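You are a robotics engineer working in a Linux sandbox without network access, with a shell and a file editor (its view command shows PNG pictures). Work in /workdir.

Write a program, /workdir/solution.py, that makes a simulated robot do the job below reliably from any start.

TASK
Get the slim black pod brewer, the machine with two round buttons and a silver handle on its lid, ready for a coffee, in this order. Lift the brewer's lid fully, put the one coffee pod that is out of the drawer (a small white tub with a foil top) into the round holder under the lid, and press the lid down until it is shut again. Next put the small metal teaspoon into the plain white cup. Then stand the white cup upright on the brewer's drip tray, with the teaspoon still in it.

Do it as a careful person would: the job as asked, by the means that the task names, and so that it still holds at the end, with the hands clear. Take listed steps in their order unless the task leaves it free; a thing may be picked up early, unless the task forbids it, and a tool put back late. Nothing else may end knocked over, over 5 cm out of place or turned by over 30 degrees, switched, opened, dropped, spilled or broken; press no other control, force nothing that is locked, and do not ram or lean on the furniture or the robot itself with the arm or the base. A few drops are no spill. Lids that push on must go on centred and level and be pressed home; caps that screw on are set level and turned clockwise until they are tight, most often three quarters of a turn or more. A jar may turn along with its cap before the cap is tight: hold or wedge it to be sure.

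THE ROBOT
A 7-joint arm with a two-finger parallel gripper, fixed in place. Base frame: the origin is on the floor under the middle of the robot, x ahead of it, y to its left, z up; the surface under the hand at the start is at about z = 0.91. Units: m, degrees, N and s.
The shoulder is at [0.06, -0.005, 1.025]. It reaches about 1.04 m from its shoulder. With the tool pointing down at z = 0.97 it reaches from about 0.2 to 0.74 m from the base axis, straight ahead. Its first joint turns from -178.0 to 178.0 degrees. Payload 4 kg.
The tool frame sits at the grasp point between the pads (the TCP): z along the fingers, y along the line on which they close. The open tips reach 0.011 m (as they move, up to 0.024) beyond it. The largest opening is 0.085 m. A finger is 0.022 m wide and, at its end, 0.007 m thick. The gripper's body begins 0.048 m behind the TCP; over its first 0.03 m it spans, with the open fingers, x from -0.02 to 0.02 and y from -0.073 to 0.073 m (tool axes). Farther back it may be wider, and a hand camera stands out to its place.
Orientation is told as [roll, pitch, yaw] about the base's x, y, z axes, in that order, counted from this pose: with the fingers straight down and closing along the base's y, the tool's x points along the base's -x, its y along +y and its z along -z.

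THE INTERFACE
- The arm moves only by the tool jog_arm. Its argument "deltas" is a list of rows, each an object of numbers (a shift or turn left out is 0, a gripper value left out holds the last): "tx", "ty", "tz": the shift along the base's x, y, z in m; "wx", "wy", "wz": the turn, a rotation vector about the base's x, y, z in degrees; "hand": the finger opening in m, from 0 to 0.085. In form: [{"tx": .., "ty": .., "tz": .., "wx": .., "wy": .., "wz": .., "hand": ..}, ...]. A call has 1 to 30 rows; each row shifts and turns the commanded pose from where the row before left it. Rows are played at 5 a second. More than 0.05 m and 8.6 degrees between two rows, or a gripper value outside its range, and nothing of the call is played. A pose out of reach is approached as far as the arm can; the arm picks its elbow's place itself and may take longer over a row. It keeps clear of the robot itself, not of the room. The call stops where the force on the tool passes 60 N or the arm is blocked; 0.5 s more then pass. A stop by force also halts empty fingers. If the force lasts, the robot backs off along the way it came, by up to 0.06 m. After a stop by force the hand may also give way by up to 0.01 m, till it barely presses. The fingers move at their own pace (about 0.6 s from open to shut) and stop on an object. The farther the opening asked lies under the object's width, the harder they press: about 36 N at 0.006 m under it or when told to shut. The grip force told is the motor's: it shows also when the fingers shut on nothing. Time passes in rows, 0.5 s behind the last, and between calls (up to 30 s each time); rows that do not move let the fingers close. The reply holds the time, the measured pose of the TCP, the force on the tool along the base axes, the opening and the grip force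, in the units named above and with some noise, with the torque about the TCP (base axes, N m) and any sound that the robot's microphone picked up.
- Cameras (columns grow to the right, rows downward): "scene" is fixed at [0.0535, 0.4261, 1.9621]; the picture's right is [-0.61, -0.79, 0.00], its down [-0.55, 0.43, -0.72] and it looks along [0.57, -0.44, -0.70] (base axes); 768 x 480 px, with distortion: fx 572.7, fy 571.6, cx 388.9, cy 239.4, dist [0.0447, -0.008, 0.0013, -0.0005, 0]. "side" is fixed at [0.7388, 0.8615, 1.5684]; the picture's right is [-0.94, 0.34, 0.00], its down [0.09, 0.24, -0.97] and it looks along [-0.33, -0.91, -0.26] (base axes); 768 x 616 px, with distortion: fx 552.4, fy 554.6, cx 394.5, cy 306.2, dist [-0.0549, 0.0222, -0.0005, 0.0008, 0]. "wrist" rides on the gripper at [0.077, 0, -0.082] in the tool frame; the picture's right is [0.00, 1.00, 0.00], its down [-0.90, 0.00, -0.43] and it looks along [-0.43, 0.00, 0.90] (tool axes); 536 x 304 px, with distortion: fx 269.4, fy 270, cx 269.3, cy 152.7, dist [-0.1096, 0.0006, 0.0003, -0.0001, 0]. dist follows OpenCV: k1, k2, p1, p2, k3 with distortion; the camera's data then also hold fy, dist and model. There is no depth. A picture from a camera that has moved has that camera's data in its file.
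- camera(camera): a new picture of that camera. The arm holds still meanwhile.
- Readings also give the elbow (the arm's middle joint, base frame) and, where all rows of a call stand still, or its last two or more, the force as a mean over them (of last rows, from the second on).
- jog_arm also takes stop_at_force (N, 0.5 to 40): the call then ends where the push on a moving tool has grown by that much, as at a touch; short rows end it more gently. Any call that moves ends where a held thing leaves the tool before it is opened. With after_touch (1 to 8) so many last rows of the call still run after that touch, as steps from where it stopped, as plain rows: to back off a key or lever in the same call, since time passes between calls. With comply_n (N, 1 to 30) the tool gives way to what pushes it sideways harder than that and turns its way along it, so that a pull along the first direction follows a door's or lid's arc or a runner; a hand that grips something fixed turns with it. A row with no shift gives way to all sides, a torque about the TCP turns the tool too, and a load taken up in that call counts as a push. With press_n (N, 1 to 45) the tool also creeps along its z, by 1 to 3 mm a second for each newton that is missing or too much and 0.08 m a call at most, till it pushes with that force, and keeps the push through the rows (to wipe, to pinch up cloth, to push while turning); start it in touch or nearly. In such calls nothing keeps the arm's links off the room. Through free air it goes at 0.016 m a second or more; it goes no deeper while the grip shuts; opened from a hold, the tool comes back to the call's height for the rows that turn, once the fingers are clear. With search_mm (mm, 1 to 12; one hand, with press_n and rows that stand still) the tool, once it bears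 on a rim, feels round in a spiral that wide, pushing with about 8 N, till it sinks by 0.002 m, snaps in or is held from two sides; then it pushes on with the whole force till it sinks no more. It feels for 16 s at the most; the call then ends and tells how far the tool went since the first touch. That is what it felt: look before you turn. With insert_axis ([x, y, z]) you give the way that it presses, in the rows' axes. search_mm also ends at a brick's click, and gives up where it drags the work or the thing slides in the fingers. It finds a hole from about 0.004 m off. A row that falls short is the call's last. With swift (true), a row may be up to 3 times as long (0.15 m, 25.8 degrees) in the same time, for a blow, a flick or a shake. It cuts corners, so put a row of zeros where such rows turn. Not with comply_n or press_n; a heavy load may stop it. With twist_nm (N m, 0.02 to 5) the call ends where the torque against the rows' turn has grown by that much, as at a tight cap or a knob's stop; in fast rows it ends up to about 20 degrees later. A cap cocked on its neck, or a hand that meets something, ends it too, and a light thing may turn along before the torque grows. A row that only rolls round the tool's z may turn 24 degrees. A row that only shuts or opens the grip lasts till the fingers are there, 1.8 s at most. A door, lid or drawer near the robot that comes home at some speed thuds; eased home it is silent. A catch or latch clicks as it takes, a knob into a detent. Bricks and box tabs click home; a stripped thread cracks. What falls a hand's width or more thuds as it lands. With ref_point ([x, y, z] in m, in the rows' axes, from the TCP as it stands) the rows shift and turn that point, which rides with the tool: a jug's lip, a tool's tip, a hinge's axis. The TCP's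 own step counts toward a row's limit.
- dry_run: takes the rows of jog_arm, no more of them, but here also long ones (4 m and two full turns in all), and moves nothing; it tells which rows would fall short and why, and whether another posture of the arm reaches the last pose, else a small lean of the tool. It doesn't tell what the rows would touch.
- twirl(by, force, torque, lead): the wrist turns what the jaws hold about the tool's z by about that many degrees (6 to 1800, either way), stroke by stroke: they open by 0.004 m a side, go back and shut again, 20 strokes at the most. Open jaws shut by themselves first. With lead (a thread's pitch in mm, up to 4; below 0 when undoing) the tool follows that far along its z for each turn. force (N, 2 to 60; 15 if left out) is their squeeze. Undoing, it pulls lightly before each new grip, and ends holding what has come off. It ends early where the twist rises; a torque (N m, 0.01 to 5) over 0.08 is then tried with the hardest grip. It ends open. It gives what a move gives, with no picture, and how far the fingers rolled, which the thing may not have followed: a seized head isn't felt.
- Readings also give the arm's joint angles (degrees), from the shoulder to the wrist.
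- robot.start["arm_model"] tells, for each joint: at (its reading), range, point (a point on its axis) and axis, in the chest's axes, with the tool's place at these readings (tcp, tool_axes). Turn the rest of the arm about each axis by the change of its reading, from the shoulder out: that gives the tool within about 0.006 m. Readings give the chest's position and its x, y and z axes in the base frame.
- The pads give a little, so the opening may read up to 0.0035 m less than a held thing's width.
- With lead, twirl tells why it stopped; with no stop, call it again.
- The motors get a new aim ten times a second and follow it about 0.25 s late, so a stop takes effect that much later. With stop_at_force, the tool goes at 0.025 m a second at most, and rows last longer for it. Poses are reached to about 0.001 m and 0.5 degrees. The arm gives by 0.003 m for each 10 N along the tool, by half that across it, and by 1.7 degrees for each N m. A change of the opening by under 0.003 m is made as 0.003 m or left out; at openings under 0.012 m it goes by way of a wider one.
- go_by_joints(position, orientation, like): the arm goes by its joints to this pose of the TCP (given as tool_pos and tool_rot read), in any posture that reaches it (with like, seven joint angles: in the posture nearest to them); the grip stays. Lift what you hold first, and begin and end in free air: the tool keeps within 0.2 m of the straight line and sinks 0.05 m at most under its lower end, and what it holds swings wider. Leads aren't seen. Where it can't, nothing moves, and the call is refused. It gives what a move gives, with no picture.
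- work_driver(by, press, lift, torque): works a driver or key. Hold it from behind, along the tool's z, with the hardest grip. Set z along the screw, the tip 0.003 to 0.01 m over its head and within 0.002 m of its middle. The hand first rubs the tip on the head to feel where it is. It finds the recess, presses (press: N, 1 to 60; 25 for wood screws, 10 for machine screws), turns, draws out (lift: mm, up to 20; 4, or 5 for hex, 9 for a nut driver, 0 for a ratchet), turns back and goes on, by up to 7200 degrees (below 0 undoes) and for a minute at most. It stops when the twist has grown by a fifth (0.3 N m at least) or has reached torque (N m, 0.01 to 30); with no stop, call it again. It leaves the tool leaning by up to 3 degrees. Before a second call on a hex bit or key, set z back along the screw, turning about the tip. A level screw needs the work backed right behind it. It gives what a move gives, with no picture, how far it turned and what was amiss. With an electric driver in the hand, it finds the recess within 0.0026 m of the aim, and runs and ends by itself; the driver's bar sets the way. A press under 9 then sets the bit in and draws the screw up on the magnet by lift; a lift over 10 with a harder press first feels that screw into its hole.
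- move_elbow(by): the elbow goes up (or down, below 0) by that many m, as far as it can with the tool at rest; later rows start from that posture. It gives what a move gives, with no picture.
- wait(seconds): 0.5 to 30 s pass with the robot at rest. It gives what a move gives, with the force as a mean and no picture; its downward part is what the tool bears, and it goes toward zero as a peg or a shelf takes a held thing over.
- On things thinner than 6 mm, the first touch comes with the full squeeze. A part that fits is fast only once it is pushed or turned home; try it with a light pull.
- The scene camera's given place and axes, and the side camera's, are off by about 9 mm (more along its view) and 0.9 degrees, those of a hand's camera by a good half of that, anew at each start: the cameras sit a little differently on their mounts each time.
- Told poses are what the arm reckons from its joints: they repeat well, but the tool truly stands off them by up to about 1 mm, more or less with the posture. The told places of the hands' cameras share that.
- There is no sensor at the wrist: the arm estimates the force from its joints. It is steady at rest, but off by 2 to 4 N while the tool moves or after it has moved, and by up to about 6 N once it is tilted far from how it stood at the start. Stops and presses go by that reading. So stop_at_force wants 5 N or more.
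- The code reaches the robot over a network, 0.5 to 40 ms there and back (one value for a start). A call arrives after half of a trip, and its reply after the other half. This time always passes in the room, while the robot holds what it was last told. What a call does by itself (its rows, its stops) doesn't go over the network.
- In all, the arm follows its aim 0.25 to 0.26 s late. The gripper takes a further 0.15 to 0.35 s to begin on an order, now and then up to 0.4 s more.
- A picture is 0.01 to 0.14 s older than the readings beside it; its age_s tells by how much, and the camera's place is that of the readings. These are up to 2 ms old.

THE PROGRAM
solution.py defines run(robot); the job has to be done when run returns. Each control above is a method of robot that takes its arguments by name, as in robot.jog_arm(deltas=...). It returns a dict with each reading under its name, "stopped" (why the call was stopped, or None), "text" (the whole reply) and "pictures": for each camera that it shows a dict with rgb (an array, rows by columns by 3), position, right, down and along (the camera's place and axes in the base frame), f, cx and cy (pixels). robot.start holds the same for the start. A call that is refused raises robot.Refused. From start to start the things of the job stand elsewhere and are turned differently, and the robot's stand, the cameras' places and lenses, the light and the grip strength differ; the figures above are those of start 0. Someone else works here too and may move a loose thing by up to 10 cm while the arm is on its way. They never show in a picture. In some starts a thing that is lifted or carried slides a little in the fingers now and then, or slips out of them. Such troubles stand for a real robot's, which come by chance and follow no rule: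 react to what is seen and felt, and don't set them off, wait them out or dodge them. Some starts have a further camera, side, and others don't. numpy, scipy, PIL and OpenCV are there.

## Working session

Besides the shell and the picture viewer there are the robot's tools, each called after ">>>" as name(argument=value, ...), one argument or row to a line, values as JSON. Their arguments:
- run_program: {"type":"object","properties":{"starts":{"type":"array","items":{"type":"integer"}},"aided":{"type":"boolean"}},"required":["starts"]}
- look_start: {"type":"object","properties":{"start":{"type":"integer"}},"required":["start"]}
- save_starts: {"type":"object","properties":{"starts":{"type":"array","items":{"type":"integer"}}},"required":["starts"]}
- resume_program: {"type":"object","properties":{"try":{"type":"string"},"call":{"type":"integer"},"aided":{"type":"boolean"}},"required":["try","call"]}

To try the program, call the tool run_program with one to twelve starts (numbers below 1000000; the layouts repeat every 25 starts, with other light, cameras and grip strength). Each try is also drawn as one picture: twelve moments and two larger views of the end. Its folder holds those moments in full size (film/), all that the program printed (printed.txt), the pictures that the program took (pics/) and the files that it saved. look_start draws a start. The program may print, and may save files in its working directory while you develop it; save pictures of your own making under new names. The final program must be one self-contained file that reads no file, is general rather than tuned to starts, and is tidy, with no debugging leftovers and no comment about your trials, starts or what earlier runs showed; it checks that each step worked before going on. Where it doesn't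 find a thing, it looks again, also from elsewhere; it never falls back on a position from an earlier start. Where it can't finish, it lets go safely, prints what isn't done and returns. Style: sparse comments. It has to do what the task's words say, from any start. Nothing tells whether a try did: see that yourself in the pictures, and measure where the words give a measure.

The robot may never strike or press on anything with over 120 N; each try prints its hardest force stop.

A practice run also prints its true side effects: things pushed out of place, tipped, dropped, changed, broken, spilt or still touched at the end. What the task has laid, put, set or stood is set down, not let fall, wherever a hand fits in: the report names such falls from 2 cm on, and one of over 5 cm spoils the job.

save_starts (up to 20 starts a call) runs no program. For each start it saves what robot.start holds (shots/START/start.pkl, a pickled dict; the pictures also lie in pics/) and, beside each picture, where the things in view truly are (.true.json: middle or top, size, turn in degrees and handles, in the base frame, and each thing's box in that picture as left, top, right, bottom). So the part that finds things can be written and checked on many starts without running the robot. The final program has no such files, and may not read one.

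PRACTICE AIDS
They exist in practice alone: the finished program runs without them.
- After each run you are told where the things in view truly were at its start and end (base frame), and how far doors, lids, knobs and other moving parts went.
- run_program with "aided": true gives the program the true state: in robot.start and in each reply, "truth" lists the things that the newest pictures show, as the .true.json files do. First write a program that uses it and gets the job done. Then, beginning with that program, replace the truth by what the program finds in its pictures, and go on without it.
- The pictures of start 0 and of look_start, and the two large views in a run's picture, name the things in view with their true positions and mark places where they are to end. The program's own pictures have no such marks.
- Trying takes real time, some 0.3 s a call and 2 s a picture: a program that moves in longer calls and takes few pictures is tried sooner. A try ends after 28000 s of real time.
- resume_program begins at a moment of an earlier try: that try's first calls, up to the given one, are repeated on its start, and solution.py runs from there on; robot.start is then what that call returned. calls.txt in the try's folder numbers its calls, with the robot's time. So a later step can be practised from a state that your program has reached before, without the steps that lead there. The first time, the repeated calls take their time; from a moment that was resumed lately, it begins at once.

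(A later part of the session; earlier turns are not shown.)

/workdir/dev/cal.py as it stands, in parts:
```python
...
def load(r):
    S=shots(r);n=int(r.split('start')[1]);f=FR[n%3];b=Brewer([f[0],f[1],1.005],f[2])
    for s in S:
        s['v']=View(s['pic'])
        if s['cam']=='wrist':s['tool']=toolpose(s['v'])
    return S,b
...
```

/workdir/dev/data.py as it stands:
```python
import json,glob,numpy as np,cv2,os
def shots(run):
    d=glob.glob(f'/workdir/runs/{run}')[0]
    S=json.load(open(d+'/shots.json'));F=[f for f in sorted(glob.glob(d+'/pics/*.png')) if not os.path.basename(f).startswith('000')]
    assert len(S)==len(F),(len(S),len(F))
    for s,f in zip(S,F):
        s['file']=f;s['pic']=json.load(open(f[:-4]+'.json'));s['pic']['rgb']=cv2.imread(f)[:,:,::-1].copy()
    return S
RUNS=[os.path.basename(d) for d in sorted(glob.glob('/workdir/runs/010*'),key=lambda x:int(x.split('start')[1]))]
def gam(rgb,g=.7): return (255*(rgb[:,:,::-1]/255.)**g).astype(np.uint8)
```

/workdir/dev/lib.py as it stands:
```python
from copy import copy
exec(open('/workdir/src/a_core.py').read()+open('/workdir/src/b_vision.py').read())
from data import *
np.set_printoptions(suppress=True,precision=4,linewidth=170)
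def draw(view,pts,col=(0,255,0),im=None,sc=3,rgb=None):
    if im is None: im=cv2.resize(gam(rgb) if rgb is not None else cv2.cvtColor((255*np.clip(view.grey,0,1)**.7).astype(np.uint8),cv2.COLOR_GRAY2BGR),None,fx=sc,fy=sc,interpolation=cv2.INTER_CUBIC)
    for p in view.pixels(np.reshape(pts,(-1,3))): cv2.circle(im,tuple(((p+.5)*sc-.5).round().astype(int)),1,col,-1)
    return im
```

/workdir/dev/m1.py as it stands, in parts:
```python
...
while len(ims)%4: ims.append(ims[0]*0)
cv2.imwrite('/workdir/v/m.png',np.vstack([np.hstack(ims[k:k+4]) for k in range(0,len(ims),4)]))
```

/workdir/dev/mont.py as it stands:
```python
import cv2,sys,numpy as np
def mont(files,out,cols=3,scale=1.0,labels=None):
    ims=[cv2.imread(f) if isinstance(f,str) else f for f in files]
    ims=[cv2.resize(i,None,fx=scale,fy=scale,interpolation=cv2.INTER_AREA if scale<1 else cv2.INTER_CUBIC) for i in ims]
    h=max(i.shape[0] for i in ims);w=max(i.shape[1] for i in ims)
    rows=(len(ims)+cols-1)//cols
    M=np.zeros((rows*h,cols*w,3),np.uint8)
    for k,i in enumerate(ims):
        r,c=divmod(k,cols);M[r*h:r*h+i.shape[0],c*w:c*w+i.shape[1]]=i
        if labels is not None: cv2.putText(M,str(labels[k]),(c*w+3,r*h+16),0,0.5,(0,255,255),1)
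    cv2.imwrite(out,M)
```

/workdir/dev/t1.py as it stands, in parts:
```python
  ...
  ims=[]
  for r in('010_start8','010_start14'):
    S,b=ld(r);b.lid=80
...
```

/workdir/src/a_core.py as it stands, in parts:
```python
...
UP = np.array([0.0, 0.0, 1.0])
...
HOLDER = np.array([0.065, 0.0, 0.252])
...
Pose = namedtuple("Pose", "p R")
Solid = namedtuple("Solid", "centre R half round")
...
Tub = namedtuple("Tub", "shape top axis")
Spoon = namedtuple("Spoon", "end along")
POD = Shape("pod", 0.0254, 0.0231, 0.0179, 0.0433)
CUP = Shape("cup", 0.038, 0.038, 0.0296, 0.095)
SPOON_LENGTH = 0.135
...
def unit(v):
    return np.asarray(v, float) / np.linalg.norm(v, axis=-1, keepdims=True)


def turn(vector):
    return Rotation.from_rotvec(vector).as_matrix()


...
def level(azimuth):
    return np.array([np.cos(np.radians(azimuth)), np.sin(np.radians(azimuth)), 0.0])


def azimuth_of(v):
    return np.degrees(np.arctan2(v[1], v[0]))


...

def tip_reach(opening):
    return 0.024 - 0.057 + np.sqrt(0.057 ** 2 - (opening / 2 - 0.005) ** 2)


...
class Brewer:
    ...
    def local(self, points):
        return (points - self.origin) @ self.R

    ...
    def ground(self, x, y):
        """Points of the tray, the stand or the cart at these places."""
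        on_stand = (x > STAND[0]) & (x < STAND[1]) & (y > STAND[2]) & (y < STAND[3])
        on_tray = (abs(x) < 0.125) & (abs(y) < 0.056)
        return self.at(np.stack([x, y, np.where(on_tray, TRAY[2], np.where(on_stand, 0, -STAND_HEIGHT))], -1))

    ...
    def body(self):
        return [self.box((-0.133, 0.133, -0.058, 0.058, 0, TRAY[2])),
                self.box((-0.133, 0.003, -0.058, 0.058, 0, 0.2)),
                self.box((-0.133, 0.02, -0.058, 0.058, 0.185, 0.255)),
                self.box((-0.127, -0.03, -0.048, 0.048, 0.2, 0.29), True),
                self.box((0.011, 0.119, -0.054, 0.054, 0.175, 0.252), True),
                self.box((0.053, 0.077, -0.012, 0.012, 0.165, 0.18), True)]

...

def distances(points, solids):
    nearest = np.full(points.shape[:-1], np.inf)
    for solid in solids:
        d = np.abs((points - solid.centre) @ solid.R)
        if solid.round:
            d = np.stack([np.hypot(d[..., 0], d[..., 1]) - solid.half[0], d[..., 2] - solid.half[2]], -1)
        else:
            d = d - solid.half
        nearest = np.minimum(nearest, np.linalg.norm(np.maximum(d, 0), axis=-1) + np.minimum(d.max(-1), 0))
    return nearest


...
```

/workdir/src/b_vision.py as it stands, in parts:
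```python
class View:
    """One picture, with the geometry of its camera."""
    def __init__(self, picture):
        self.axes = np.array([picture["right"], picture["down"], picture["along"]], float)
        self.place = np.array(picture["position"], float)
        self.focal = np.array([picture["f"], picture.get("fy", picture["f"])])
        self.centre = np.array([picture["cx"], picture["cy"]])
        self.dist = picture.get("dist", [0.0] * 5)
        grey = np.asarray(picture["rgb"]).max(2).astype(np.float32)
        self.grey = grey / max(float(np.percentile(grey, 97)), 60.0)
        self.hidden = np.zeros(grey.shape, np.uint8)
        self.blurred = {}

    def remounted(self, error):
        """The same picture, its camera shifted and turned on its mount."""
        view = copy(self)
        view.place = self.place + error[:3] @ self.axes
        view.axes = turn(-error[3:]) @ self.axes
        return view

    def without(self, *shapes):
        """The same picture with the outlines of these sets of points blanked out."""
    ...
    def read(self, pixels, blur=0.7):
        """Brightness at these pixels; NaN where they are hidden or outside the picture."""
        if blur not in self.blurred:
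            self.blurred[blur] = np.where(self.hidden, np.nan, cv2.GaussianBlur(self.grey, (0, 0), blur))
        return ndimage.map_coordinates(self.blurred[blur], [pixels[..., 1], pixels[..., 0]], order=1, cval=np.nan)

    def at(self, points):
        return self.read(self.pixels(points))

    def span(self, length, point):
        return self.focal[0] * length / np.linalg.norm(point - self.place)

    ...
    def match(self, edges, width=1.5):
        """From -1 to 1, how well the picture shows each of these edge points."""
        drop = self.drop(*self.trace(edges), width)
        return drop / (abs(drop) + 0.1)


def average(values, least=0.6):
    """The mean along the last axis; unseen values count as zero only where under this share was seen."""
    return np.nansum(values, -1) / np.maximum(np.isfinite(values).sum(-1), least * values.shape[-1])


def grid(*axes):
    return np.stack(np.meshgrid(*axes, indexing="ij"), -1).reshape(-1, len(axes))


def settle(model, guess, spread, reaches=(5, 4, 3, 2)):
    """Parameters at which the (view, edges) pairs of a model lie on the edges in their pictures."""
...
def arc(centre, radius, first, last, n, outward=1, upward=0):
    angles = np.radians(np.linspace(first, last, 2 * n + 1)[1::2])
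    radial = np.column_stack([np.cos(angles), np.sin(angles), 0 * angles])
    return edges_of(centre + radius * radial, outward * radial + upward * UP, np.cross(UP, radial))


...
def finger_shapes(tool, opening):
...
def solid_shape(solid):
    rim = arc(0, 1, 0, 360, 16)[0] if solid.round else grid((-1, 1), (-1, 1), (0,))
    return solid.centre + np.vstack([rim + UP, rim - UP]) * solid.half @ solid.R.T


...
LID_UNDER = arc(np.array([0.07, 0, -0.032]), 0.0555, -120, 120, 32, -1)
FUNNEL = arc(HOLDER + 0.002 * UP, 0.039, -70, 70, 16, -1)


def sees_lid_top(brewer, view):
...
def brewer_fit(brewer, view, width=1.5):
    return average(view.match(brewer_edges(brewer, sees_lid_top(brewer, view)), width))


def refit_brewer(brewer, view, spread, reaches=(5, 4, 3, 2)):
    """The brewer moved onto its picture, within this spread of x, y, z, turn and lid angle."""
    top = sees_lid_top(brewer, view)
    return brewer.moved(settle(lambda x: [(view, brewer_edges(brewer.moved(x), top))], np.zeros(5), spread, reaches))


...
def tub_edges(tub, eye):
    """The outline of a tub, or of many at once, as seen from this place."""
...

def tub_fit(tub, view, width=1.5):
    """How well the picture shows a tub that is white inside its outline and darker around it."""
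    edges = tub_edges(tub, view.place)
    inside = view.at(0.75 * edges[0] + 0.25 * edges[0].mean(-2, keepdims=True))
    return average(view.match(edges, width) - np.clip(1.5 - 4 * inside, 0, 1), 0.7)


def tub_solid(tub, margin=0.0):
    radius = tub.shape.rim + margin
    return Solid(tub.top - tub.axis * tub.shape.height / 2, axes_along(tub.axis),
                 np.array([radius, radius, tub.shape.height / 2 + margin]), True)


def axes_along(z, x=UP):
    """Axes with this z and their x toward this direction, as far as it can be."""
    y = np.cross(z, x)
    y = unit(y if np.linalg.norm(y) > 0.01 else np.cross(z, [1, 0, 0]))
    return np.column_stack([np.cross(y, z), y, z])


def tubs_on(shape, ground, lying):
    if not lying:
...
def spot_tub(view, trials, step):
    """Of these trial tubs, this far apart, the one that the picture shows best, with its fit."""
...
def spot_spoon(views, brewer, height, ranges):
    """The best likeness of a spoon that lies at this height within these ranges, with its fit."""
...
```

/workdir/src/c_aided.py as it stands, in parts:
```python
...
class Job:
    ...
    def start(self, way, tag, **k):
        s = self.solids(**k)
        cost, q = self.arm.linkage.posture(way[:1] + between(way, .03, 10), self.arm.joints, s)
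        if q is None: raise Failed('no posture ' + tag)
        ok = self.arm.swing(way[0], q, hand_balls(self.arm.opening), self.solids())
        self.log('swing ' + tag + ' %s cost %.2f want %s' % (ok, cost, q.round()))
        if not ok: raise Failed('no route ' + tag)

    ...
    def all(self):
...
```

```bash
cd /workdir/dev; cat > t5.py <<'E'
from lib import *
import pickle,time
M=pickle.load(open('m3.pkl','rb'))
for r in RUNS:
    S=shots(r);o=[];tt=0
    for i,s in enumerate(S):
        if s['cam']!='wrist':continue
        t=s['truth']['pod brewer'];B=Brewer([*t['centre'][:2],1.005],t['yaw']-90)
        tool=Pose(np.array(s['p']),np.array(s['R']))
        v=View(s['pic']).remounted(M[r]).without(*finger_shapes(tool,s['w']))
        for shape,name,tags in((POD,'dark roast pod',('back','swing podlook','prepod','pod')),(CUP,'coffee cup',('swing spoonlook','swing cuplook','precup','cup'))):
            if s['tag'] in tags or (shape is CUP and i==len(S)-1 and s['tag']=='away'):
                step=.004 if shape is POD else .005
                g=grid(np.arange(0 if shape is POD else -.1,.22,step),np.arange(-.06,.19,step))
                t0=time.time()
                fit,tub=spot_tub(v,tubs_on(shape,B.ground(*g.T),False),step);tt=max(tt,time.time()-t0)
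                e=(tub.top-shape.height/2*UP-s['truth'][name]['centre'])@B.R*1000
                o.append('%s:%.2f(%.0f,%.0f)'%(s['tag'].split()[-1][:7],fit,*e[:2]))
    print(r[9:],*o,'%.1f'%tt)
E
python t5.py
```

```text
6 back:0.66(0,-0) podlook:0.82(-1,0) prepod:0.80(-0,-0) pod:0.57(0,-1) spoonlo:0.59(1,1) cuplook:0.83(-0,1) precup:0.75(0,0) cup:0.45(-1,0) away:0.80(-1,1) 0.2
8 back:0.77(-0,1) podlook:0.82(-0,1) prepod:0.81(-0,-0) pod:0.69(-0,-0) spoonlo:0.73(0,1) cuplook:0.84(0,1) precup:0.72(-0,1) cup:0.57(-0,1) away:0.80(-1,0) 0.1
9 back:0.68(-1,2) podlook:0.82(-1,0) prepod:0.81(-1,-0) pod:0.67(-1,0) 0.1
10 back:0.76(1,1) podlook:0.82(-0,0) prepod:0.81(-0,-0) pod:0.65(0,0) spoonlo:0.70(-0,1) cuplook:0.83(-0,0) precup:0.71(-0,0) cup:0.59(-0,-0) away:0.81(-1,-0) 0.1
11 back:0.71(2,1) podlook:0.80(0,1) prepod:0.80(-0,0) pod:0.62(0,0) spoonlo:0.56(1,1) cuplook:0.82(0,1) precup:0.73(1,0) cup:0.45(-0,0) away:0.80(-0,1) 0.2
12 back:0.70(-1,0) podlook:0.81(-2,0) prepod:0.80(-1,-0) pod:0.57(-0,-0) spoonlo:0.68(-0,0) 0.1
13 back:0.73(-1,-3) podlook:0.82(-1,-1) prepod:0.81(-1,-0) pod:0.64(-1,-1) spoonlo:0.67(-0,0) cuplook:0.82(0,-0) precup:0.76(0,0) cup:0.48(0,-0) away:0.81(-1,1) 0.1
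14 back:0.75(-0,1) podlook:0.81(-1,0) prepod:0.81(-1,0) pod:0.67(-0,-0) spoonlo:0.67(-0,1) cuplook:0.83(-1,1) precup:0.75(-0,1) cup:0.57(-0,0) away:0.81(-1,1) 0.1
15 back:0.70(1,2) podlook:0.82(-1,1) prepod:0.81(-0,1) pod:0.63(0,0) spoonlo:0.62(1,1) cuplook:0.83(0,1) precup:0.74(0,1) cup:0.44(0,0) away:0.81(-0,1) 0.2
16 back:0.78(-0,0) podlook:0.82(-1,1) prepod:0.81(-0,0) pod:0.69(-0,0) spoonlo:0.76(-1,1) cuplook:0.83(0,1) precup:0.71(1,0) cup:0.69(1,-0) away:0.81(-1,1) 0.2
17 back:0.74(0,-1) podlook:0.81(-1,-1) prepod:0.80(-0,-1) pod:0.62(-0,-1) spoonlo:0.67(0,-0) cuplook:0.83(0,0) precup:0.71(0,-0) cup:0.57(0,-0) away:0.80(-1,-1) 0.2
18 back:0.55(-1,-1) podlook:0.82(-1,1) prepod:0.81(2,1) prepod:0.79(-0,1) prepod:0.79(-0,1) pod:0.38(1,1) spoonlo:0.52(0,1) cuplook:0.81(-1,1) precup:0.78(0,1) cup:0.44(1,0) away:0.79(-1,1) 0.2
```

```bash
cd /workdir/dev; cat > t6.py <<'E'
from lib import *
import pickle,time
M=pickle.load(open('m3.pkl','rb'))
for r in RUNS:
    S=shots(r);o=[];tt=0;V={}
    for i,s in enumerate(S):
        if s['cam']!='wrist':continue
        t=s['truth']['pod brewer'];B=Brewer([*t['centre'][:2],1.005],t['yaw']-90)
        tool=Pose(np.array(s['p']),np.array(s['R']))
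        v=View(s['pic']).remounted(M[r]).without(*finger_shapes(tool,s['w']))
        tag=s['tag'].split()[-1]
        cup=Tub(CUP,np.array(s['truth']['coffee cup']['centre'])+.0475*UP,UP)
        if tag in('spoonlook','cuplook','podlook'):
            g=grid(np.arange(0,.22,.005),np.arange(-.06,.19,.005))
            t0=time.time()
            f1,_=spot_tub(v,tubs_on(POD,B.ground(*g.T),False),.005)
            f2,_=spot_tub(v,tubs_on(POD,B.ground(*g.T),True),.005);tt=max(tt,time.time()-t0)
            o.append('%s:%.2f/%.2f'%(tag[:4],f1,f2))
        if tag in('spoonlook','spoonlook2','prespoon','spoon','podlook','cuplook'):
            V[tag]=v.without(solid_shape(tub_solid(cup,.004)),*map(solid_shape,B.body()))
            if tag!='cuplook':T=s['truth']['teaspoon']
    for tags in(('podlook',),('spoonlook',),('spoonlook2',),('spoonlook','spoonlook2'),('prespoon',),('spoonlook2','prespoon'),('cuplook',)):
        if not all(t in V for t in tags):continue
        t0=time.time();fit,sp=spot_spoon([V[t] for t in tags],B,.002,(-.13,.21,-.06,.19));tt=max(tt,time.time()-t0)
        e=(sp.end+sp.along*SPOON_LENGTH/2-T['centre'])@B.R*1000
        o.append('| %.2f(%.0f,%.0f,%.0f)'%(fit,*e[:2],(azimuth_of(sp.along)-T['yaw']-90+180)%360-180))
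    print(r[9:],*o,'%.1f'%tt)
E
python t6.py
```

```text
6 podl:0.82/0.66 spoo:0.12/0.36 cupl:0.20/0.43 | 0.65(0,-29,-175) | 0.98(-1,3,4) | 1.00(-1,4,6) | 0.99(-1,3,4) | 0.91(3,-2,2) | 0.98(3,3,2) | 0.16(163,55,-120) 7.9
8 podl:0.82/0.79 spoo:0.07/0.31 cupl:0.21/0.39 | 0.65(2,-33,-174) | 1.00(-1,4,6) | 1.00(2,4,3) | 0.99(-1,3,4) | 0.89(2,-2,2) | 0.92(1,3,2) | 0.21(168,55,-119) 6.4
9 podl:0.82/0.79 | 0.65(-1,-37,-177) 4.2
10 podl:0.82/0.80 spoo:-0.05/0.27 cupl:0.21/0.43 | 0.65(-1,-26,-175) | 0.99(-3,1,3) | 0.99(-0,2,0) | 0.99(-3,1,2) | 0.99(0,2,3) | 0.99(1,2,0) | 0.24(161,51,-121) 8.3
11 podl:0.80/0.78 spoo:0.16/0.32 cupl:0.17/0.49 | 0.66(-1,-26,-177) | 0.99(-1,2,4) | 1.00(-1,2,3) | 0.99(-1,2,4) | 0.95(3,-2,2) | 0.95(2,2,3) | 0.19(158,53,-123) 7.7
12 podl:0.81/0.66 spoo:0.16/0.19 | 0.65(-1,-32,-175) | 0.96(-4,1,5) | 0.99(-1,0,4) | 0.96(-3,1,3) | 0.94(2,-3,2) | 0.96(2,1,2) 9.4
13 podl:0.82/0.72 spoo:0.13/0.31 cupl:0.11/0.41 | 0.65(1,-32,-175) | 0.99(-2,5,6) | 0.97(-1,2,3) | 0.98(-1,4,3) | 0.87(0,-3,2) | 0.93(1,2,1) | 0.32(116,55,-113) 9.6
14 podl:0.81/0.79 spoo:0.08/0.33 cupl:0.21/0.37 | 0.65(-1,-29,-175) | 0.99(-2,3,5) | 0.99(-1,1,3) | 0.97(-2,3,5) | 0.99(4,2,0) | 0.96(0,1,2) | 0.37(122,53,-114) 7.5
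15 podl:0.82/0.79 spoo:0.09/0.33 cupl:0.01/0.48 | 0.65(1,-37,-177) | 0.99(-1,3,4) | 1.00(0,1,2) | 0.99(-1,2,3) | 0.95(4,0,0) | 0.97(3,2,1) | 0.41(122,54,-113) 8.2
16 podl:0.82/0.79 spoo:0.14/0.38 cupl:0.25/0.44 | 0.65(-1,-34,-176) | 0.99(-4,1,2) | 1.00(-1,1,2) | 0.99(-2,2,4) | 1.00(3,0,1) | 0.98(-1,1,2) | 0.33(113,-195,-1) 7.0
17 podl:0.81/0.71 spoo:-0.01/0.33 cupl:0.25/0.46 | 0.65(-2,-31,-176) | 0.99(-3,2,4) | 1.00(-1,-1,3) | 0.99(-2,0,4) | 0.96(3,0,0) | 0.96(0,-1,3) | 0.21(135,-195,0) 8.0
18 podl:0.82/0.77 spoo:0.12/0.28 cupl:0.19/0.50 | 0.65(0,-28,-174) | 0.98(-1,4,5) | 0.99(-0,3,2) | 0.98(-1,3,4) | 0.78(4,5,2) | 0.85(1,4,3) | 0.19(118,53,-116) 7.7
```

```bash
cd /workdir; for r in 010_start9 010_start12; do tail -7 runs/$r/log.txt | cut -c1-250; done; grep -h "^grip" runs/010*/log.txt | awk '{for(i=1;i<=NF;i++) if($i=="w") printf "%s/%s ", $(i+1),$(i+2)}'; echo; grep -h "^home\|^touch" runs/010*/log.txt | cut -c1-40 | sort | awk '{printf "%s; ",$0}'; echo; tail -12 runs/010_start9/calls.txt | cut -c1-250; python -c "
import pickle;s=pickle.load(open('shots/0/start.pkl','rb'));print(s.keys());print(s['arm_model']['range'])"; cat dev/fake.py | head -60
```

```text
       dark roast pod [ 0.09  -0.001  0.051] 0 0 in tool [-0.026 -0.001  0.014]
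carry 29.0 [0.182 0.008 0.096] w 0.0416 17.1 q [  62.   39.    2.   88.   73.   90. -127.]   lid 80.0
       dark roast pod [0.173 0.006 0.068] 0 0 in tool [-0.025 -0.001  0.014]
carry 31.4 [0.172 0.    0.317] w 0.0364 0.1 q [ 62.  30.   4.  61.  75.  97. -92.] stopped in row 9: the held thing left the tool; the commanded pose is now the measured one thud lid 80.0
       dark roast pod [ 0.163 -0.001  0.025] 9 6 in tool [-0.283 -0.001  0.071]
       dark roast pod [ 0.158 -0.006  0.024] 10 3 in tool [-0.283 -0.005  0.076]
       dark roast pod [ 0.156 -0.008  0.022] 10 0 in tool [-0.285 -0.007  0.078]
up 87.8 [0.015 0.095 0.026] w 0.0356 0.1 q [   3.   24.    2.   81.  -14.   63. -131.]   lid -0.0
grip 88.9 [0.014 0.095 0.026] w 0.0099 26.5 q [   3.   24.    2.   81.  -14.   63. -131.]   lid -0.0
       teaspoon [0.015 0.135 0.003] 0 0 in tool [0.045 0.    0.011]
lift 89.9 [0.016 0.096 0.054] w 0.0099 26.3 q [   3.   23.    3.   77.  -14.   68. -132.]   lid -0.0
       teaspoon [0.016 0.135 0.03 ] 0 0 in tool [0.044 0.    0.012]
carry 91.3 [0.014 0.126 0.124] w 0.0 21.9 q [   1.   20.    4.   69.  -14.   80. -131.] stopped in row 4: the held thing left the tool; the commanded pose is now the measured one  lid -0.0
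       teaspoon [0.008 0.153 0.002] 175 179 in tool [ 0.062 -0.006  0.109]
0.0416/18.2 0.0099/25.6 0.0712/17.9 0.0417/20.9 0.0101/34.7 0.0711/20.8 0.0416/17.7 0.0099/26.5 0.0416/20.2 0.0099/41.4 0.0713/20.2 0.0416/23.0 0.0099/41.7 0.0715/20.0 0.0416/18.9 0.0099/23.9 0.0713/17.9 0.0416/17.9 0.01/24.6 0.0712/18.8 0.0415/17.4 0.0099/30.0 0.0711/17.3 0.0416/16.9 0.01/36.3 0.0716/17.4 0.0416/21.2 0.0101/21.5 0.0712/5.2 0.0414/20.0 0.0099/21.1 0.0714/5.6 0.0416/17.5 
home 70.2 [0.155 0.007 0.284] w 0.0 15.1; home 70.3 [0.156 0.007 0.283] w 0.0 16.5; home 70.7 [0.156 0.007 0.283] w 0.0 14.2; home 71.2 [0.156 0.007 0.283] w 0.0 32.2; home 71.4 [0.155 0.007 0.283] w 0.0 17.2; home 71.5 [0.144 0.005 0.283] w 0.0 29.0; home 74.0 [0.156 0.007 0.283] w 0.0 12.3; home 90.4 [0.155 0.006 0.284] w 0.0 19.5; home 91.6 [0.156 0.006 0.283] w 0.0 24.8; home 93.0 [0.155 0.007 0.283] w 0.0 11.0; home 93.0 [0.156 0.006 0.283] w 0.0 31.5; touch 108.2 [0.015 0.096 0.026] w 0.0357; touch 109.3 [0.015 0.096 0.026] w 0.0347; touch 110.4 [0.014 0.096 0.025] w 0.0353; touch 111.0 [0.015 0.096 0.025] w 0.0355; touch 117.0 [ 0.071 -0.     0.087] w 0.0; touch 117.3 [0.058 0.    0.086] w 0.0716; touch 119.8 [ 0.071 -0.     0.087] w 0.0; touch 120.2 [0.071 0.    0.087] w 0.0712; touch 123.1 [0.071 0.    0.083] w 0.0708; touch 125.4 [ 0.07  -0.001  0.086] w 0.0; touch 140.8 [0.071 0.001 0.088] w 0.0711; touch 142.3 [0.071 0.    0.087] w 0.0711; touch 144.5 [0.071 0.    0.088] w 0.0715; touch 147.7 [0.071 0.    0.087] w 0.0711; touch 34.2 [0.073 0.001 0.267] w 0.0416 ; touch 34.4 [0.073 0.001 0.268] w 0.0416 ; touch 34.7 [0.073 0.001 0.267] w 0.0416 ; touch 35.0 [0.073 0.001 0.267] w 0.0416 ; touch 35.7 [0.073 0.    0.267] w 0.0407 ; touch 36.4 [0.069 0.003 0.293] w 0.0428 ; touch 38.0 [0.073 0.001 0.267] w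 0.0412 ; touch 45.0 [0.073 0.001 0.268] w 0.0415 ; touch 45.6 [0.073 0.001 0.267] w 0.0417 ; touch 46.6 [0.073 0.001 0.267] w 0.0414 ; touch 46.6 [0.073 0.001 0.267] w 0.0416 ; touch 85.8 [0.016 0.096 0.025] w 0.0352 ; touch 86.3 [0.004 0.097 0.025] w 0.0348 ; touch 87.1 [0.015 0.096 0.025] w 0.0356 ; touch 88.4 [0.014 0.096 0.025] w 0.0355 ; touch 88.4 [0.014 0.096 0.026] w 0.0352 ; touch 89.2 [0.014 0.095 0.025] w 0.0349 ; touch 89.4 [0.014 0.096 0.025] w 0.0352 ; 
17 23.7 s camera
18 25.1 s jog_arm
19 25.1 s camera
20 26.9 s jog_arm
21 26.9 s camera
22 27.7 s jog_arm
23 29.0 s jog_arm
24 31.4 s jog_arm
25 31.4 s camera
26 31.5 s camera
27 34.0 s wait
28 34.0 s camera
dict_keys(['stopped', 'text', 'time_s', 'tool_pos', 'tool_rot', 'force', 'moment', 'grip_width', 'grasp_force', 'joint angles', 'elbow', 'chest position', 'chest axes', 'pictures', 'arm_model'])
[[-175.0, 175.0], [-126.0, 126.0], [-175.0, 175.0], [2.0, 145.0], [-175.0, 175.0], [-117.0, 117.0], [-175.0, 175.0]]
import sys,pickle,json,numpy as np
sys.path.insert(0,'/workdir')
import solution as S
from geo import start,truth
from scipy.spatial.transform import Rotation
class Fake:
    class Refused(Exception):pass
    def __init__(s,n):
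        s.start=start(n);s.start['truth']=list(truth(n).values());s.st=dict(s.start);s.arm=S.Arm(s);s.arm.state=s.st;s.L=s.arm.linkage
    def setp(s,p,R,q=None):
        s.st=dict(s.st);s.st['tool_pos']=list(p);s.st['tool_rot']=list(Rotation.from_matrix(R@S.TOOL_DOWN).as_euler('xyz',degrees=True))
        if q is None:
            c=[x[0] for sw in range(-60,61,5) for x in s.L.inverse([S.Pose(p,R)],sw)]
            q=min(c,key=lambda x:((x-s.arm.joints)**2).sum()) if c else s.arm.joints
        s.st['joint angles']=list(q);s.arm.state=s.st;return s.st
    def jog_arm(s,deltas,**k):
        for r in deltas:
            p,R=s.arm.pose
            if 'hand' in r:s.st['grip_width']=r['hand']
            s.setp(p+[r.get(a,0) for a in('tx','ty','tz')],S.turn(np.radians([r.get(a,0) for a in('wx','wy','wz')]))@R)
        return s.st
    def go_by_joints(s,position,orientation,like):
        return s.setp(np.array(position),Rotation.from_euler('xyz',orientation,degrees=True).as_matrix()@S.TOOL_DOWN,like)
    def camera(s,camera):return s.st
if __name__=='__main__':
    for n in range(3):print('=====',n);S.run(Fake(n))
```

```bash
cd /workdir; python - <<'E'
p='src/b_vision.py';s=open(p).read()
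i=s.index("def tub_fit(")
s=s[:i]+'''def tub_fit(tub, views, blur=0.0):
    """How well the pictures show a tub that is white inside its outline and darker around it."""
    fits = []
    for view in views:
        edges = tub_edges(tub, view.place)
        inside = view.at(0.75 * edges[0] + 0.25 * edges[0].mean(-2, keepdims=True))
        width = np.clip(round(2 * view.span(blur, tub.top.reshape(-1, 3).mean(0))) / 2, 1.5, 7)
        fits.append(view.match(edges, width) - np.clip(1.5 - 4 * inside, 0, 1))
    return average(np.concatenate(fits, -1), 0.7 / np.sqrt(len(views)))


def tubs_on(shape, ground, tumbled):
    """Trial tubs at these places: upright, or else on their sides and upside down."""
    slope = (shape.shoulder - shape.foot) / shape.height
    axes = np.array([unit(level(a) + slope * UP) for a in range(0, 360, 20)] + [-UP] if tumbled else [UP])
    heights = np.where(abs(axes[:, 2:]) == 1, shape.height, shape.shoulder + shape.foot) / 2
    tops = ground[:, None] + heights * UP + axes * shape.height / 2
    return Tub(shape, tops.reshape(-1, 3), np.tile(axes, (len(ground), 1)))


def refit_tub(tub, views):
    standing = abs(tub.axis[2]) > 0.99

    def moved(x):
        axis = turn(UP * x[3]) @ tub.axis
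        return Tub(tub.shape, tub.top + x[:3] + (axis - tub.axis) * tub.shape.height / 2, axis)

    return moved(settle(lambda x: [(view, tub_edges(moved(x), view.place)) for view in views], np.zeros(4),
                        [0.01, 0.01, 0.0005 if standing else 0.001, 0.2], (6, 4, 3, 2)))


def spot_tub(views, trials, step):
    """Of these trial tubs, this far apart, the one that the pictures show best, with its fit."""
    fits = np.concatenate([tub_fit(Tub(trials.shape, trials.top[k:k + 5000], trials.axis[k:k + 5000]), views, 0.8 * step)
                           for k in range(0, len(trials.top), 5000)])
    tubs = [refit_tub(Tub(trials.shape, trials.top[k], trials.axis[k]), views) for k in np.argsort(-fits)[:3]]
    return max(((tub_fit(tub, views), tub) for tub in tubs), key=lambda pair: pair[0])


def seated_fit(view, brewer):
    """How well the picture shows the foil of a pod that sits level in the holder."""
    centres = HOLDER + grid(*[np.linspace(-0.004, 0.004, 9)] * 2, (-0.006, -0.004))
    return average(view.match(brewer.at(FOIL[:, None] + centres[:, None]))).max()


def spot_spoon(views, brewer, height, ranges):
    """The best likeness of a spoon that lies at this height within these ranges, with its fit."""
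    cell = 0.0015
    middle = np.array([ranges[0] + ranges[1], ranges[2] + ranges[3], 2 * height]) / 2
    half = int((np.hypot(ranges[1] - ranges[0], ranges[3] - ranges[2]) / 2 + 0.08) / cell)
    steps = cell * np.arange(-half, half + 1)
    plane = grid(steps, steps, [0]).reshape(len(steps), len(steps), 3)
    maps = [view.at(brewer.at(middle + plane)) for view in views]

    def ahead(image, distance, axis=0):
        return np.roll(image, -round(distance / cell), axis)

    def stretch(image, first, last):
        """Means over this stretch of the spoon's length, by the place of its middle."""
        n = round((last - first) / cell)
        total, seen = (cv2.blur(part.astype(np.float32), (1, n)) for part in (np.nan_to_num(image), np.isfinite(image)))
        return ahead(total / np.maximum(seen, 0.7), (first + last - SPOON_LENGTH) / 2)

    def likeness(azimuth):
        spin = cv2.getRotationMatrix2D((half, half), -azimuth, 1)
        lines, bowls = [], []
        for top in (cv2.warpAffine(image, spin, image.shape, borderValue=np.nan) for image in maps):
            flanks = np.fmax(ahead(top, 0.009, 1), ahead(top, -0.009, 1))
            rise = np.max([ahead(top, d, 1) * (1 - 30 * abs(d)) for d in cell * np.arange(-3, 4)], 0) - flanks
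            lines.append(np.clip(rise / 0.15, 0, 1) * (0.7 + 0.3 * np.clip((top - flanks) / 0.15, 0, 1)))
            bowls.append(np.clip((np.minimum(ahead(top, 0.0075, 1), ahead(top, -0.0075, 1)) - 0.15) / 0.25, 0, 1))
        line, bowl = (np.nansum(m, 0) / np.where(np.isnan(m).all(0), np.nan, np.isfinite(m).sum(0))
                      for m in map(np.array, (lines, bowls)))
        handle = np.minimum(stretch(line, 0, 0.047), stretch(line, 0.047, 0.094))
        fit = (0.3 * handle + 0.35 * stretch(line, 0, 0.094) + 0.35 * np.minimum(stretch(bowl, 0.1, 0.12), 2 * handle)
               - 0.12 * stretch(line, -0.015, 0) - 0.15 * stretch(bowl, 0.08, 0.094))
        points = middle + plane @ turn(UP * np.radians(azimuth)).T
        x, y = points[..., 0], points[..., 1]
        fit[(x < ranges[0]) | (x > ranges[1]) | (y < ranges[2]) | (y > ranges[3])] = -1
        return fit.max(), azimuth, tuple(points.reshape(-1, 3)[fit.argmax()])

    rough = max(map(likeness, range(0, 360, 6)))[1]
    fit, azimuth, centre = max(map(likeness, range(rough - 5, rough + 6)))
    along = level(brewer.facing + azimuth)
    return fit, Spoon(brewer.at(centre) - along * SPOON_LENGTH / 2, along)


def handle_fit(view, cup):
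    """How well the picture shows a spoon's handle that leans out over the cup's rim."""
    outward, slopes, radii = grid(np.arange(0, 360, 3), np.radians([55, 59, 63, 67]), (0.029, 0.032, 0.035)).T
    outward = level(outward)
    along = (outward * np.cos(slopes)[:, None] + UP * np.sin(slopes)[:, None])[:, None]
    points = (cup.top + outward * radii[:, None])[:, None] + along * np.linspace(-0.03, 0.028, 16)[:, None]
    across = 0.007 * unit(np.cross(along, points - view.place))
    left, right = (view.at(points) - view.at(points + side) for side in (across, -across))
    ridge = np.minimum(abs(left), abs(right)) * (left * right > 0)
    return average(ridge / (ridge + 0.06), 0.9).max()
'''
s=s.replace("FUNNEL = arc(HOLDER + 0.002 * UP, 0.039, -70, 70, 16, -1)\n","FUNNEL = arc(HOLDER + 0.002 * UP, 0.039, -70, 70, 16, -1)\nFOIL = arc(np.zeros(3), 0.0245, 0, 360, 24)\n")
open(p,'w').write(s)
p='src/a_core.py';s=open(p).read()
s=s.replace('''    return np.array([np.cos(np.radians(azimuth)), np.sin(np.radians(azimuth)), 0.0])''','''    return np.stack([np.cos(np.radians(azimuth)), np.sin(np.radians(azimuth)), 0.0 * azimuth], -1)''')
s=s.replace('''def tip_reach(''','''def axes_along(z, x=UP):
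    """Axes with this z and their x toward this direction, as far as it can be."""
    y = np.cross(z, x)
    y = unit(y if np.linalg.norm(y) > 0.01 else np.cross(z, [1, 0, 0]))
    return np.column_stack([np.cross(y, z), y, z])


def tip_reach(''')
s=s.replace('''def distances(''','''def tub_solid(tub, margin=0.0):
    radius = tub.shape.rim + margin
    return Solid(tub.top - tub.axis * tub.shape.height / 2, axes_along(tub.axis),
                 np.array([radius, radius, tub.shape.height / 2 + margin]), True)


def distances(''')
open(p,'w').write(s)
E
cd dev; cat > t6.py <<'E'
from lib import *
import pickle,time
M=pickle.load(open('m3.pkl','rb'))
for r in RUNS:
    S=shots(r);o=[];tt=0;V={};W={}
    for i,s in enumerate(S):
        if s['cam']!='wrist':continue
        t=s['truth']['pod brewer'];B=Brewer([*t['centre'][:2],1.005],t['yaw']-90)
        tool=Pose(np.array(s['p']),np.array(s['R']))
        v=View(s['pic']).remounted(M[r]).without(*finger_shapes(tool,s['w']))
        tag=s['tag'].split()[-1]
        cup=Tub(CUP,np.array(s['truth']['coffee cup']['centre'])+.0475*UP,UP)
        if tag in('spoonlook','cuplook','precup') or i==len(S)-1: o.append('%s:%.2f'%(tag[:4],handle_fit(v,cup)))
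        if tag in('back','away') and i<len(S)-1:
            lid=s['truth']['brewer lid']['now'];b=refit_brewer(Brewer(B.origin,B.facing,lid),v,(.004,.004,.0003,1,3))
            o.append('[%.0f %.1f %s %.2f seat %.2f]'%(lid,b.lid,(B.local(b.origin)[:2]*1000).round(),brewer_fit(b,v),seated_fit(v,B)))
        if tag in('spoonlook','spoonlook2','prespoon'):
            V[tag]=v.without(solid_shape(tub_solid(cup,.004)),*map(solid_shape,B.body()));T=s['truth']['teaspoon']
        if tag in('back','podlook'):W[tag]=v
    g=grid(np.arange(0,.22,.007),np.arange(-.06,.19,.007))
    t0=time.time();o.append('pod %.2f/%.2f'%tuple(spot_tub(list(W.values()),tubs_on(POD,B.ground(*g.T),k),.007)[0] for k in(0,1)));t1=time.time()-t0
    for tags in(('spoonlook','spoonlook2'),('spoonlook2','prespoon')):
        if not all(t in V for t in tags):continue
        t0=time.time();fit,sp=spot_spoon([V[t] for t in tags],B,.002,(-.13,.21,-.06,.19));tt=max(tt,time.time()-t0)
        e=(sp.end+sp.along*SPOON_LENGTH/2-T['centre'])@B.R*1000
        o.append('| %.2f(%.0f,%.0f,%.0f)'%(fit,*e[:2],(azimuth_of(sp.along)-T['yaw']-90+180)%360-180))
    print(r[9:],*o,'%.1f %.1f'%(t1,tt))
E
python t6.py
```

```text
6 [80 79.4 [-1. -0.] 0.57 seat -0.02] [80 79.8 [ 0. -0.] 0.59 seat 0.70] [-0 0.3 [-2. -1.] 0.68 seat 0.07] spoo:0.41 cupl:0.71 prec:0.62 away:0.62 pod 0.71/0.59 | 0.99(-1,3,4) | 0.97(3,3,2) 1.8 3.1
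8 [80 79.2 [-1. -0.] 0.58 seat -0.02] [80 80.3 [-0. -0.] 0.64 seat 0.73] [-0 0.3 [-1. -1.] 0.68 seat 0.08] spoo:0.48 cupl:0.71 prec:0.62 away:0.56 pod 0.80/0.74 | 0.99(-1,3,4) | 0.90(1,3,2) 1.6 3.0
9 [80 79.7 [0. 0.] 0.61 seat -0.02] pod 0.74/0.65 1.8 0.0
10 [80 79.2 [-2.  0.] 0.60 seat -0.02] [80 80.1 [-0.  0.] 0.64 seat 0.69] [-0 0.1 [-2. -1.] 0.68 seat 0.10] spoo:0.45 cupl:0.82 prec:0.62 away:0.60 pod 0.78/0.72 | 0.99(-3,1,2) | 0.99(1,2,0) 1.6 3.0
11 [80 79.5 [0. 0.] 0.58 seat -0.01] [80 80.3 [-0.  1.] 0.61 seat 0.67] [-0 -0.2 [-3. -1.] 0.68 seat 0.11] spoo:0.38 cupl:0.80 prec:0.60 away:0.62 pod 0.73/0.60 | 0.99(-1,2,4) | 0.95(2,2,3) 1.9 3.1
12 [80 79.4 [-2. -0.] 0.58 seat -0.03] [80 79.8 [-1.  0.] 0.61 seat 0.67] [-0 0.4 [-2. -1.] 0.68 seat 0.09] spoo:0.39 pod 0.75/0.66 | 0.96(-3,1,3) | 0.96(2,1,2) 1.7 2.9
13 [80 79.1 [-2.  0.] 0.57 seat -0.02] [80 79.8 [-1.  0.] 0.59 seat 0.71] [-0 -0.0 [-3. -1.] 0.69 seat 0.09] spoo:0.39 cupl:0.78 prec:0.62 away:0.63 pod 0.77/0.68 | 0.97(-1,4,3) | 0.93(1,2,1) 1.6 3.0
14 [80 79.0 [-2.  0.] 0.61 seat -0.03] [80 79.3 [-1.  0.] 0.62 seat 0.69] [-0 -0.2 [-3. -0.] 0.68 seat 0.10] spoo:0.40 cupl:0.80 prec:0.57 away:0.67 pod 0.77/0.72 | 0.97(-2,3,5) | 0.96(0,1,2) 1.6 2.9
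15 [80 79.8 [1. 0.] 0.61 seat -0.02] [80 80.4 [1. 1.] 0.64 seat 0.72] [-0 0.0 [-2. -1.] 0.67 seat 0.10] spoo:0.41 cupl:0.84 prec:0.63 away:0.57 pod 0.74/0.64 | 0.99(-1,2,3) | 0.96(3,2,1) 1.7 2.9
16 [80 79.4 [-2.  1.] 0.60 seat -0.03] [80 79.8 [-1.  1.] 0.65 seat 0.69] [-0 0.4 [-2.  0.] 0.69 seat 0.09] spoo:0.47 cupl:0.73 prec:0.61 away:0.60 pod 0.80/0.69 | 0.99(-2,2,4) | 0.98(-1,1,2) 1.6 2.9
17 [80 79.4 [-1. -0.] 0.57 seat -0.02] [80 80.1 [-0. -1.] 0.62 seat 0.70] [-0 0.5 [-2. -2.] 0.67 seat 0.08] spoo:0.42 cupl:0.72 prec:0.61 away:0.57 pod 0.73/0.72 | 0.99(-2,0,4) | 0.95(0,-1,3) 1.7 2.8
18 [80 79.7 [-0.  1.] 0.59 seat -0.01] [75 75.4 [0. 1.] 0.58 seat 0.38] [-0 -0.9 [-4.  0.] 0.67 seat 0.01] spoo:0.40 cupl:0.79 prec:0.66 away:0.63 pod 0.67/0.50 | 0.98(-1,3,4) | 0.84(1,4,3) 1.7 2.9
```

```bash
cd /workdir; python - <<'E'
p='src/b_vision.py';s=open(p).read()
i=s.index("def handle_fit(")
s=s[:i]+'''def handle_fit(views, cup):
    """How well the pictures show a spoon's handle that leans out over the cup's rim."""
    outward, slopes, radii = grid(np.arange(0, 360, 3), np.radians([55, 59, 63, 67]), (0.029, 0.032, 0.035)).T
    outward = level(outward)
    along = (outward * np.cos(slopes)[:, None] + UP * np.sin(slopes)[:, None])[:, None]
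    points = (cup.top + outward * radii[:, None])[:, None] + along * np.linspace(-0.036, 0.028, 16)[:, None]
    fits = []
    for view in views:
        across = 0.007 * unit(np.cross(along, points - view.place))
        left, right = (view.at(points) - view.at(points + side) for side in (across, -across))
        ridge = np.minimum(abs(left), abs(right)) * (left * right > 0)
        ridge /= ridge + 0.06
        fits += [average((ridge * (left < 0))[:, :8]), average(ridge[:, 9:])]
    return np.sqrt(np.mean(fits[::2], 0) * np.mean(fits[1::2], 0)).max()
'''
s=s.replace('''        grey = np.asarray(picture["rgb"]).max(2).astype(np.float32)
''','''        rgb = np.asarray(picture["rgb"], np.float32)
        grey = rgb.max(2)
        self.brown = np.clip(((rgb[..., 0] - rgb[..., 2]) / (grey + 30) - 0.25) / 0.15, 0, 1)
''')
s=s.replace('''        fits.append(view.match(edges, width) - np.clip(1.5 - 4 * inside, 0, 1))
''','''        fit = view.match(edges, width) - np.clip(1.5 - 4 * inside, 0, 1)
        fits.append(fit + (foil_fit(tub, view, edges[0]) if tub.shape is POD else 0))
''')
s=s.replace('''def tub_fit(''','''def foil_fit(pod, view, outline):
    """Positive where the pod's foil would be in sight and the picture shows its brown print there."""
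    spokes = 0.75 * (outline[..., :13, :] - pod.top[..., None, :])
    pixels = view.pixels(pod.top[..., None, :] + np.concatenate([spokes, -spokes], -2))
    brown = ndimage.map_coordinates(view.brown, [pixels[..., 1], pixels[..., 0]], order=1).mean(-1)
    in_sight = np.clip(4 * (pod.axis * unit(view.place - pod.top)).sum(-1), 0, 1)
    return (0.6 * in_sight * (np.minimum(brown, 0.4) - 0.25))[..., None]


def tub_fit(''')
open(p,'w').write(s)
E
cd dev; python - <<'E'
s=open('t6.py').read()
s=s.replace("handle_fit(v,cup)","handle_fit([v],cup)").replace("for tags in(('spoonlook','spoonlook2'),('spoonlook2','prespoon')):","for tags in():").replace("if tag in('back','away') and i<len(S)-1:","if 0:")
s=s.replace("    for tags in():","    o.append('1v %.2f/%.2f'%tuple(spot_tub([W['podlook']],tubs_on(POD,B.ground(*g.T),k),.007)[0] for k in(0,1)))\n    for tags in():")
open('t7.py','w').write(s)
E
python t7.py
```

```text
6 spoo:0.35 cupl:0.60 prec:0.58 away:0.49 pod 0.80/0.59 1v 0.91/0.77 2.0 0.0
8 spoo:0.46 cupl:0.69 prec:0.55 away:0.41 pod 0.89/0.66 1v 0.91/0.60 2.0 0.0
9 pod 0.83/0.65 1v 0.91/0.61 2.1 0.0
10 spoo:0.38 cupl:0.79 prec:0.51 away:0.48 pod 0.87/0.72 1v 0.91/0.80 2.1 0.0
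11 spoo:0.33 cupl:0.72 prec:0.52 away:0.51 pod 0.82/0.60 1v 0.89/0.60 1.9 0.0
12 spoo:0.37 pod 0.82/0.66 1v 0.90/0.77 1.9 0.0
13 spoo:0.34 cupl:0.77 prec:0.57 away:0.53 pod 0.86/0.68 1v 0.91/0.61 1.8 0.0
14 spoo:0.36 cupl:0.69 prec:0.52 away:0.50 pod 0.86/0.72 1v 0.90/0.57 1.8 0.0
15 spoo:0.39 cupl:0.84 prec:0.61 away:0.49 pod 0.83/0.64 1v 0.91/0.73 1.9 0.0
16 spoo:0.42 cupl:0.68 prec:0.55 away:0.48 pod 0.88/0.69 1v 0.91/0.78 2.1 0.0
17 spoo:0.38 cupl:0.69 prec:0.58 away:0.47 pod 0.81/0.72 1v 0.89/0.79 2.6 0.0
18 spoo:0.34 cupl:0.78 prec:0.63 away:0.56 pod 0.76/0.50 1v 0.91/0.65 2.2 0.0
```

```bash
cd /workdir/dev; cat > t8.py <<'E'
from lib import *
import pickle
from mont import mont
M=pickle.load(open('m3.pkl','rb'))
src=open('/workdir/src/b_vision.py').read();src=src[src.index('def handle_fit'):].replace('def handle_fit','def hf').replace("    return np.sqrt(","    f=np.sqrt(").replace(").max()\n",");return f.max(),points[f.argmax()]\n");exec(src)
ims=[];L=[]
for r in ('010_start8','010_start16','010_start6','010_start15'):
    S=shots(r)
    for i,s in enumerate(S):
        tag=s['tag'].split()[-1]
        if s['cam']=='wrist' and (tag in('spoonlook','cuplook','precup') or i==len(S)-1):
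            tool=Pose(np.array(s['p']),np.array(s['R']));v=View(s['pic']).remounted(M[r]).without(*finger_shapes(tool,s['w']))
            cup=Tub(CUP,np.array(s['truth']['coffee cup']['centre'])+.0475*UP,UP);f,P=hf([v],cup)
            c=v.pixels(cup.top).astype(int);im=draw(v,P,rgb=s['pic']['rgb'],sc=2)
            ims.append(im[max(0,2*c[1]-130):,2*c[0]-160:][:270,:320]);L.append('%.2f'%f)
mont(ims,'/workdir/v/m.png',4,labels=L)
E
python t8.py
```

```text
(no output)
```

View /workdir/v/m.png

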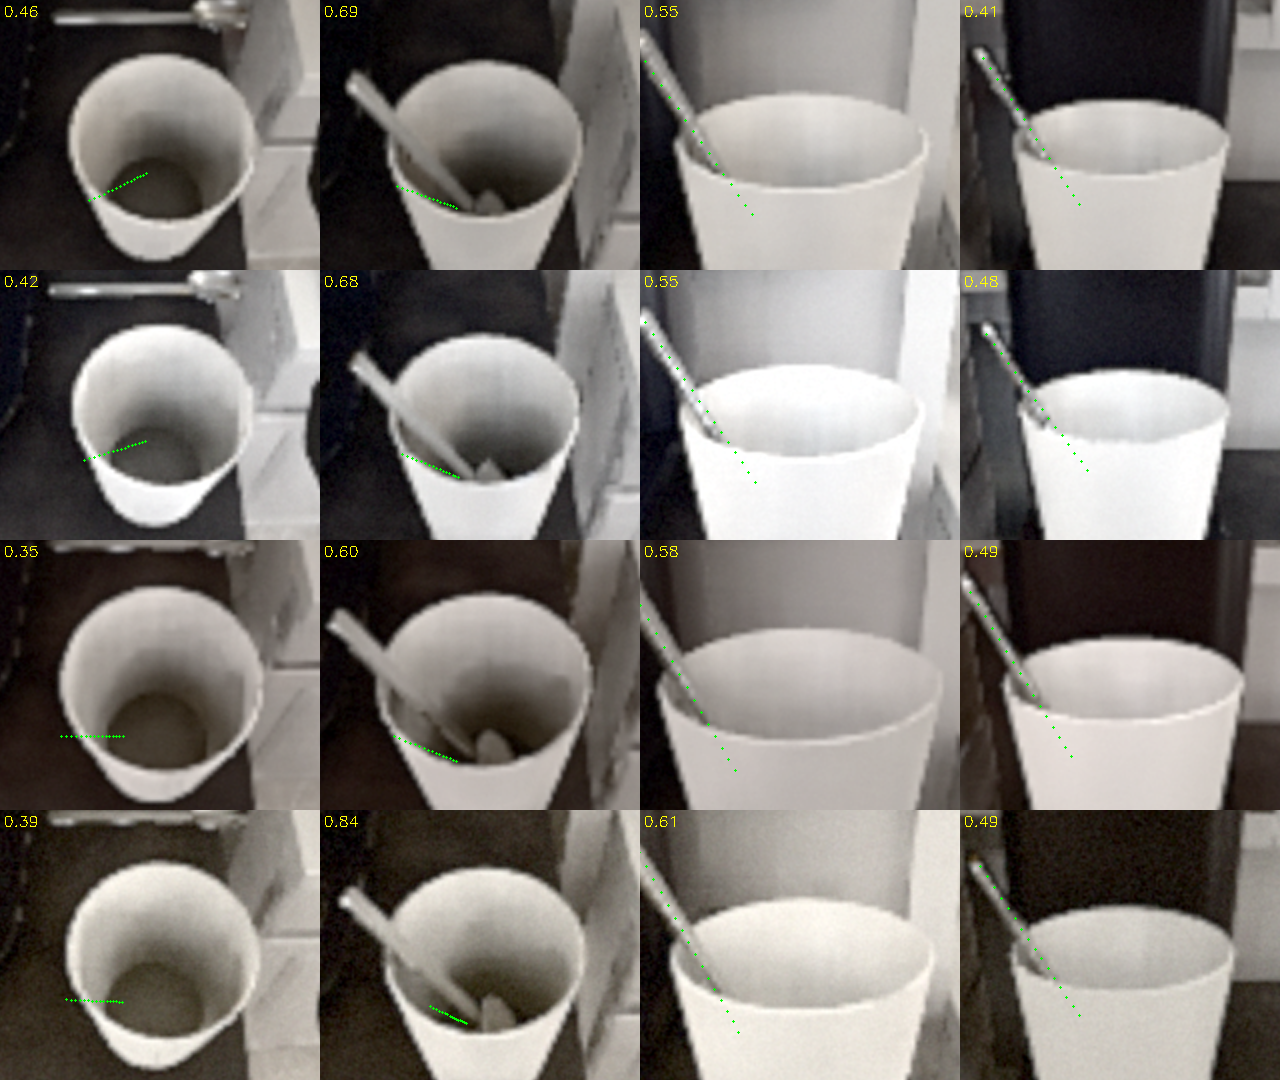

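```bash
cd /workdir; python - <<'E'
p='src/b_vision.py';s=open(p).read()
i=s.index("def handle_fit(")
s=s[:i]+'''def handle_fit(view, cup):
    """How well the picture shows the end of a spoon's handle that leans out over the cup's rim."""
    rim = cup.top + arc(0, cup.shape.rim, 0, 360, 40)[0]
    view = view.without(*[np.vstack([a, b, a - 0.002 * UP, b - 0.002 * UP]) for a, b in zip(rim, np.roll(rim, 1, 0))])
    outward, slopes, radii = grid(np.arange(0, 360, 3), np.radians([55, 59, 63, 67]), (0.029, 0.032, 0.035)).T
    outward = level(outward)
    along = (outward * np.cos(slopes)[:, None] + UP * np.sin(slopes)[:, None])[:, None]
    points = (cup.top + outward * radii[:, None])[:, None] + along * np.linspace(0.008, 0.056, 25)[:, None]
    across = 0.007 * unit(np.cross(along, points - view.place))
    left, right = (view.at(points) - view.at(points + side) for side in (across, -across))
    ridge = np.minimum(abs(left), abs(right)) * np.sign(np.sign(left) + np.sign(right))
    ridge /= abs(ridge) + 0.06
    lengths = np.ptp(view.pixels(points[:, [0, 11]]), axis=1).max(-1)
    fits = abs(average(ridge[:, :12], 0.9)) - 0.7 * abs(average(ridge[:, 18:]))
    return fits[lengths > view.span(0.011, cup.top)].max(initial=0)
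'''
open(p,'w').write(s)
E
cd dev; cat > t8.py <<'E'
from lib import *
import pickle
M=pickle.load(open('m3.pkl','rb'))
for r in RUNS:
    S=shots(r);o=[]
    for i,s in enumerate(S):
        tag=s['tag'].split()[-1]
        if s['cam']=='wrist' and (tag in('podlook','spoonlook','cuplook','precup') or i==len(S)-1 or i==4):
            tool=Pose(np.array(s['p']),np.array(s['R']));v=View(s['pic']).remounted(M[r]).without(*finger_shapes(tool,s['w']))
            cup=Tub(CUP,np.array(s['truth']['coffee cup']['centre'])+.0475*UP,UP);o.append('%s %.2f'%(tag,handle_fit(v,cup)))
    print(r[9:],*o)
E
python t8.py
```

```text
6 podlook 0.76 spoonlook 0.49 cuplook 0.91 precup 0.91 away 0.88
8 podlook 0.74 spoonlook 0.49 cuplook 0.92 precup 0.90 away 0.89
9 podlook 0.68
10 podlook 0.69 spoonlook 0.55 cuplook 0.87 precup 0.89 away 0.88
11 podlook 0.76 spoonlook 0.50 cuplook 0.91 precup 0.89 away 0.89
12 podlook 0.77 spoonlook 0.49
13 podlook 0.77 spoonlook 0.46 cuplook 0.92 precup 0.89 away 0.89
14 podlook 0.70 spoonlook 0.40 cuplook 0.91 precup 0.88 away 0.87
15 podlook 0.71 spoonlook 0.49 cuplook 0.89 precup 0.90 away 0.88
16 podlook 0.67 spoonlook 0.44 cuplook 0.87 precup 0.87 away 0.85
17 podlook 0.71 spoonlook 0.57 cuplook 0.91 precup 0.86 away 0.85
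18 podlook 0.75 spoonlook 0.43 cuplook 0.91 precup 0.91 away 0.90
```

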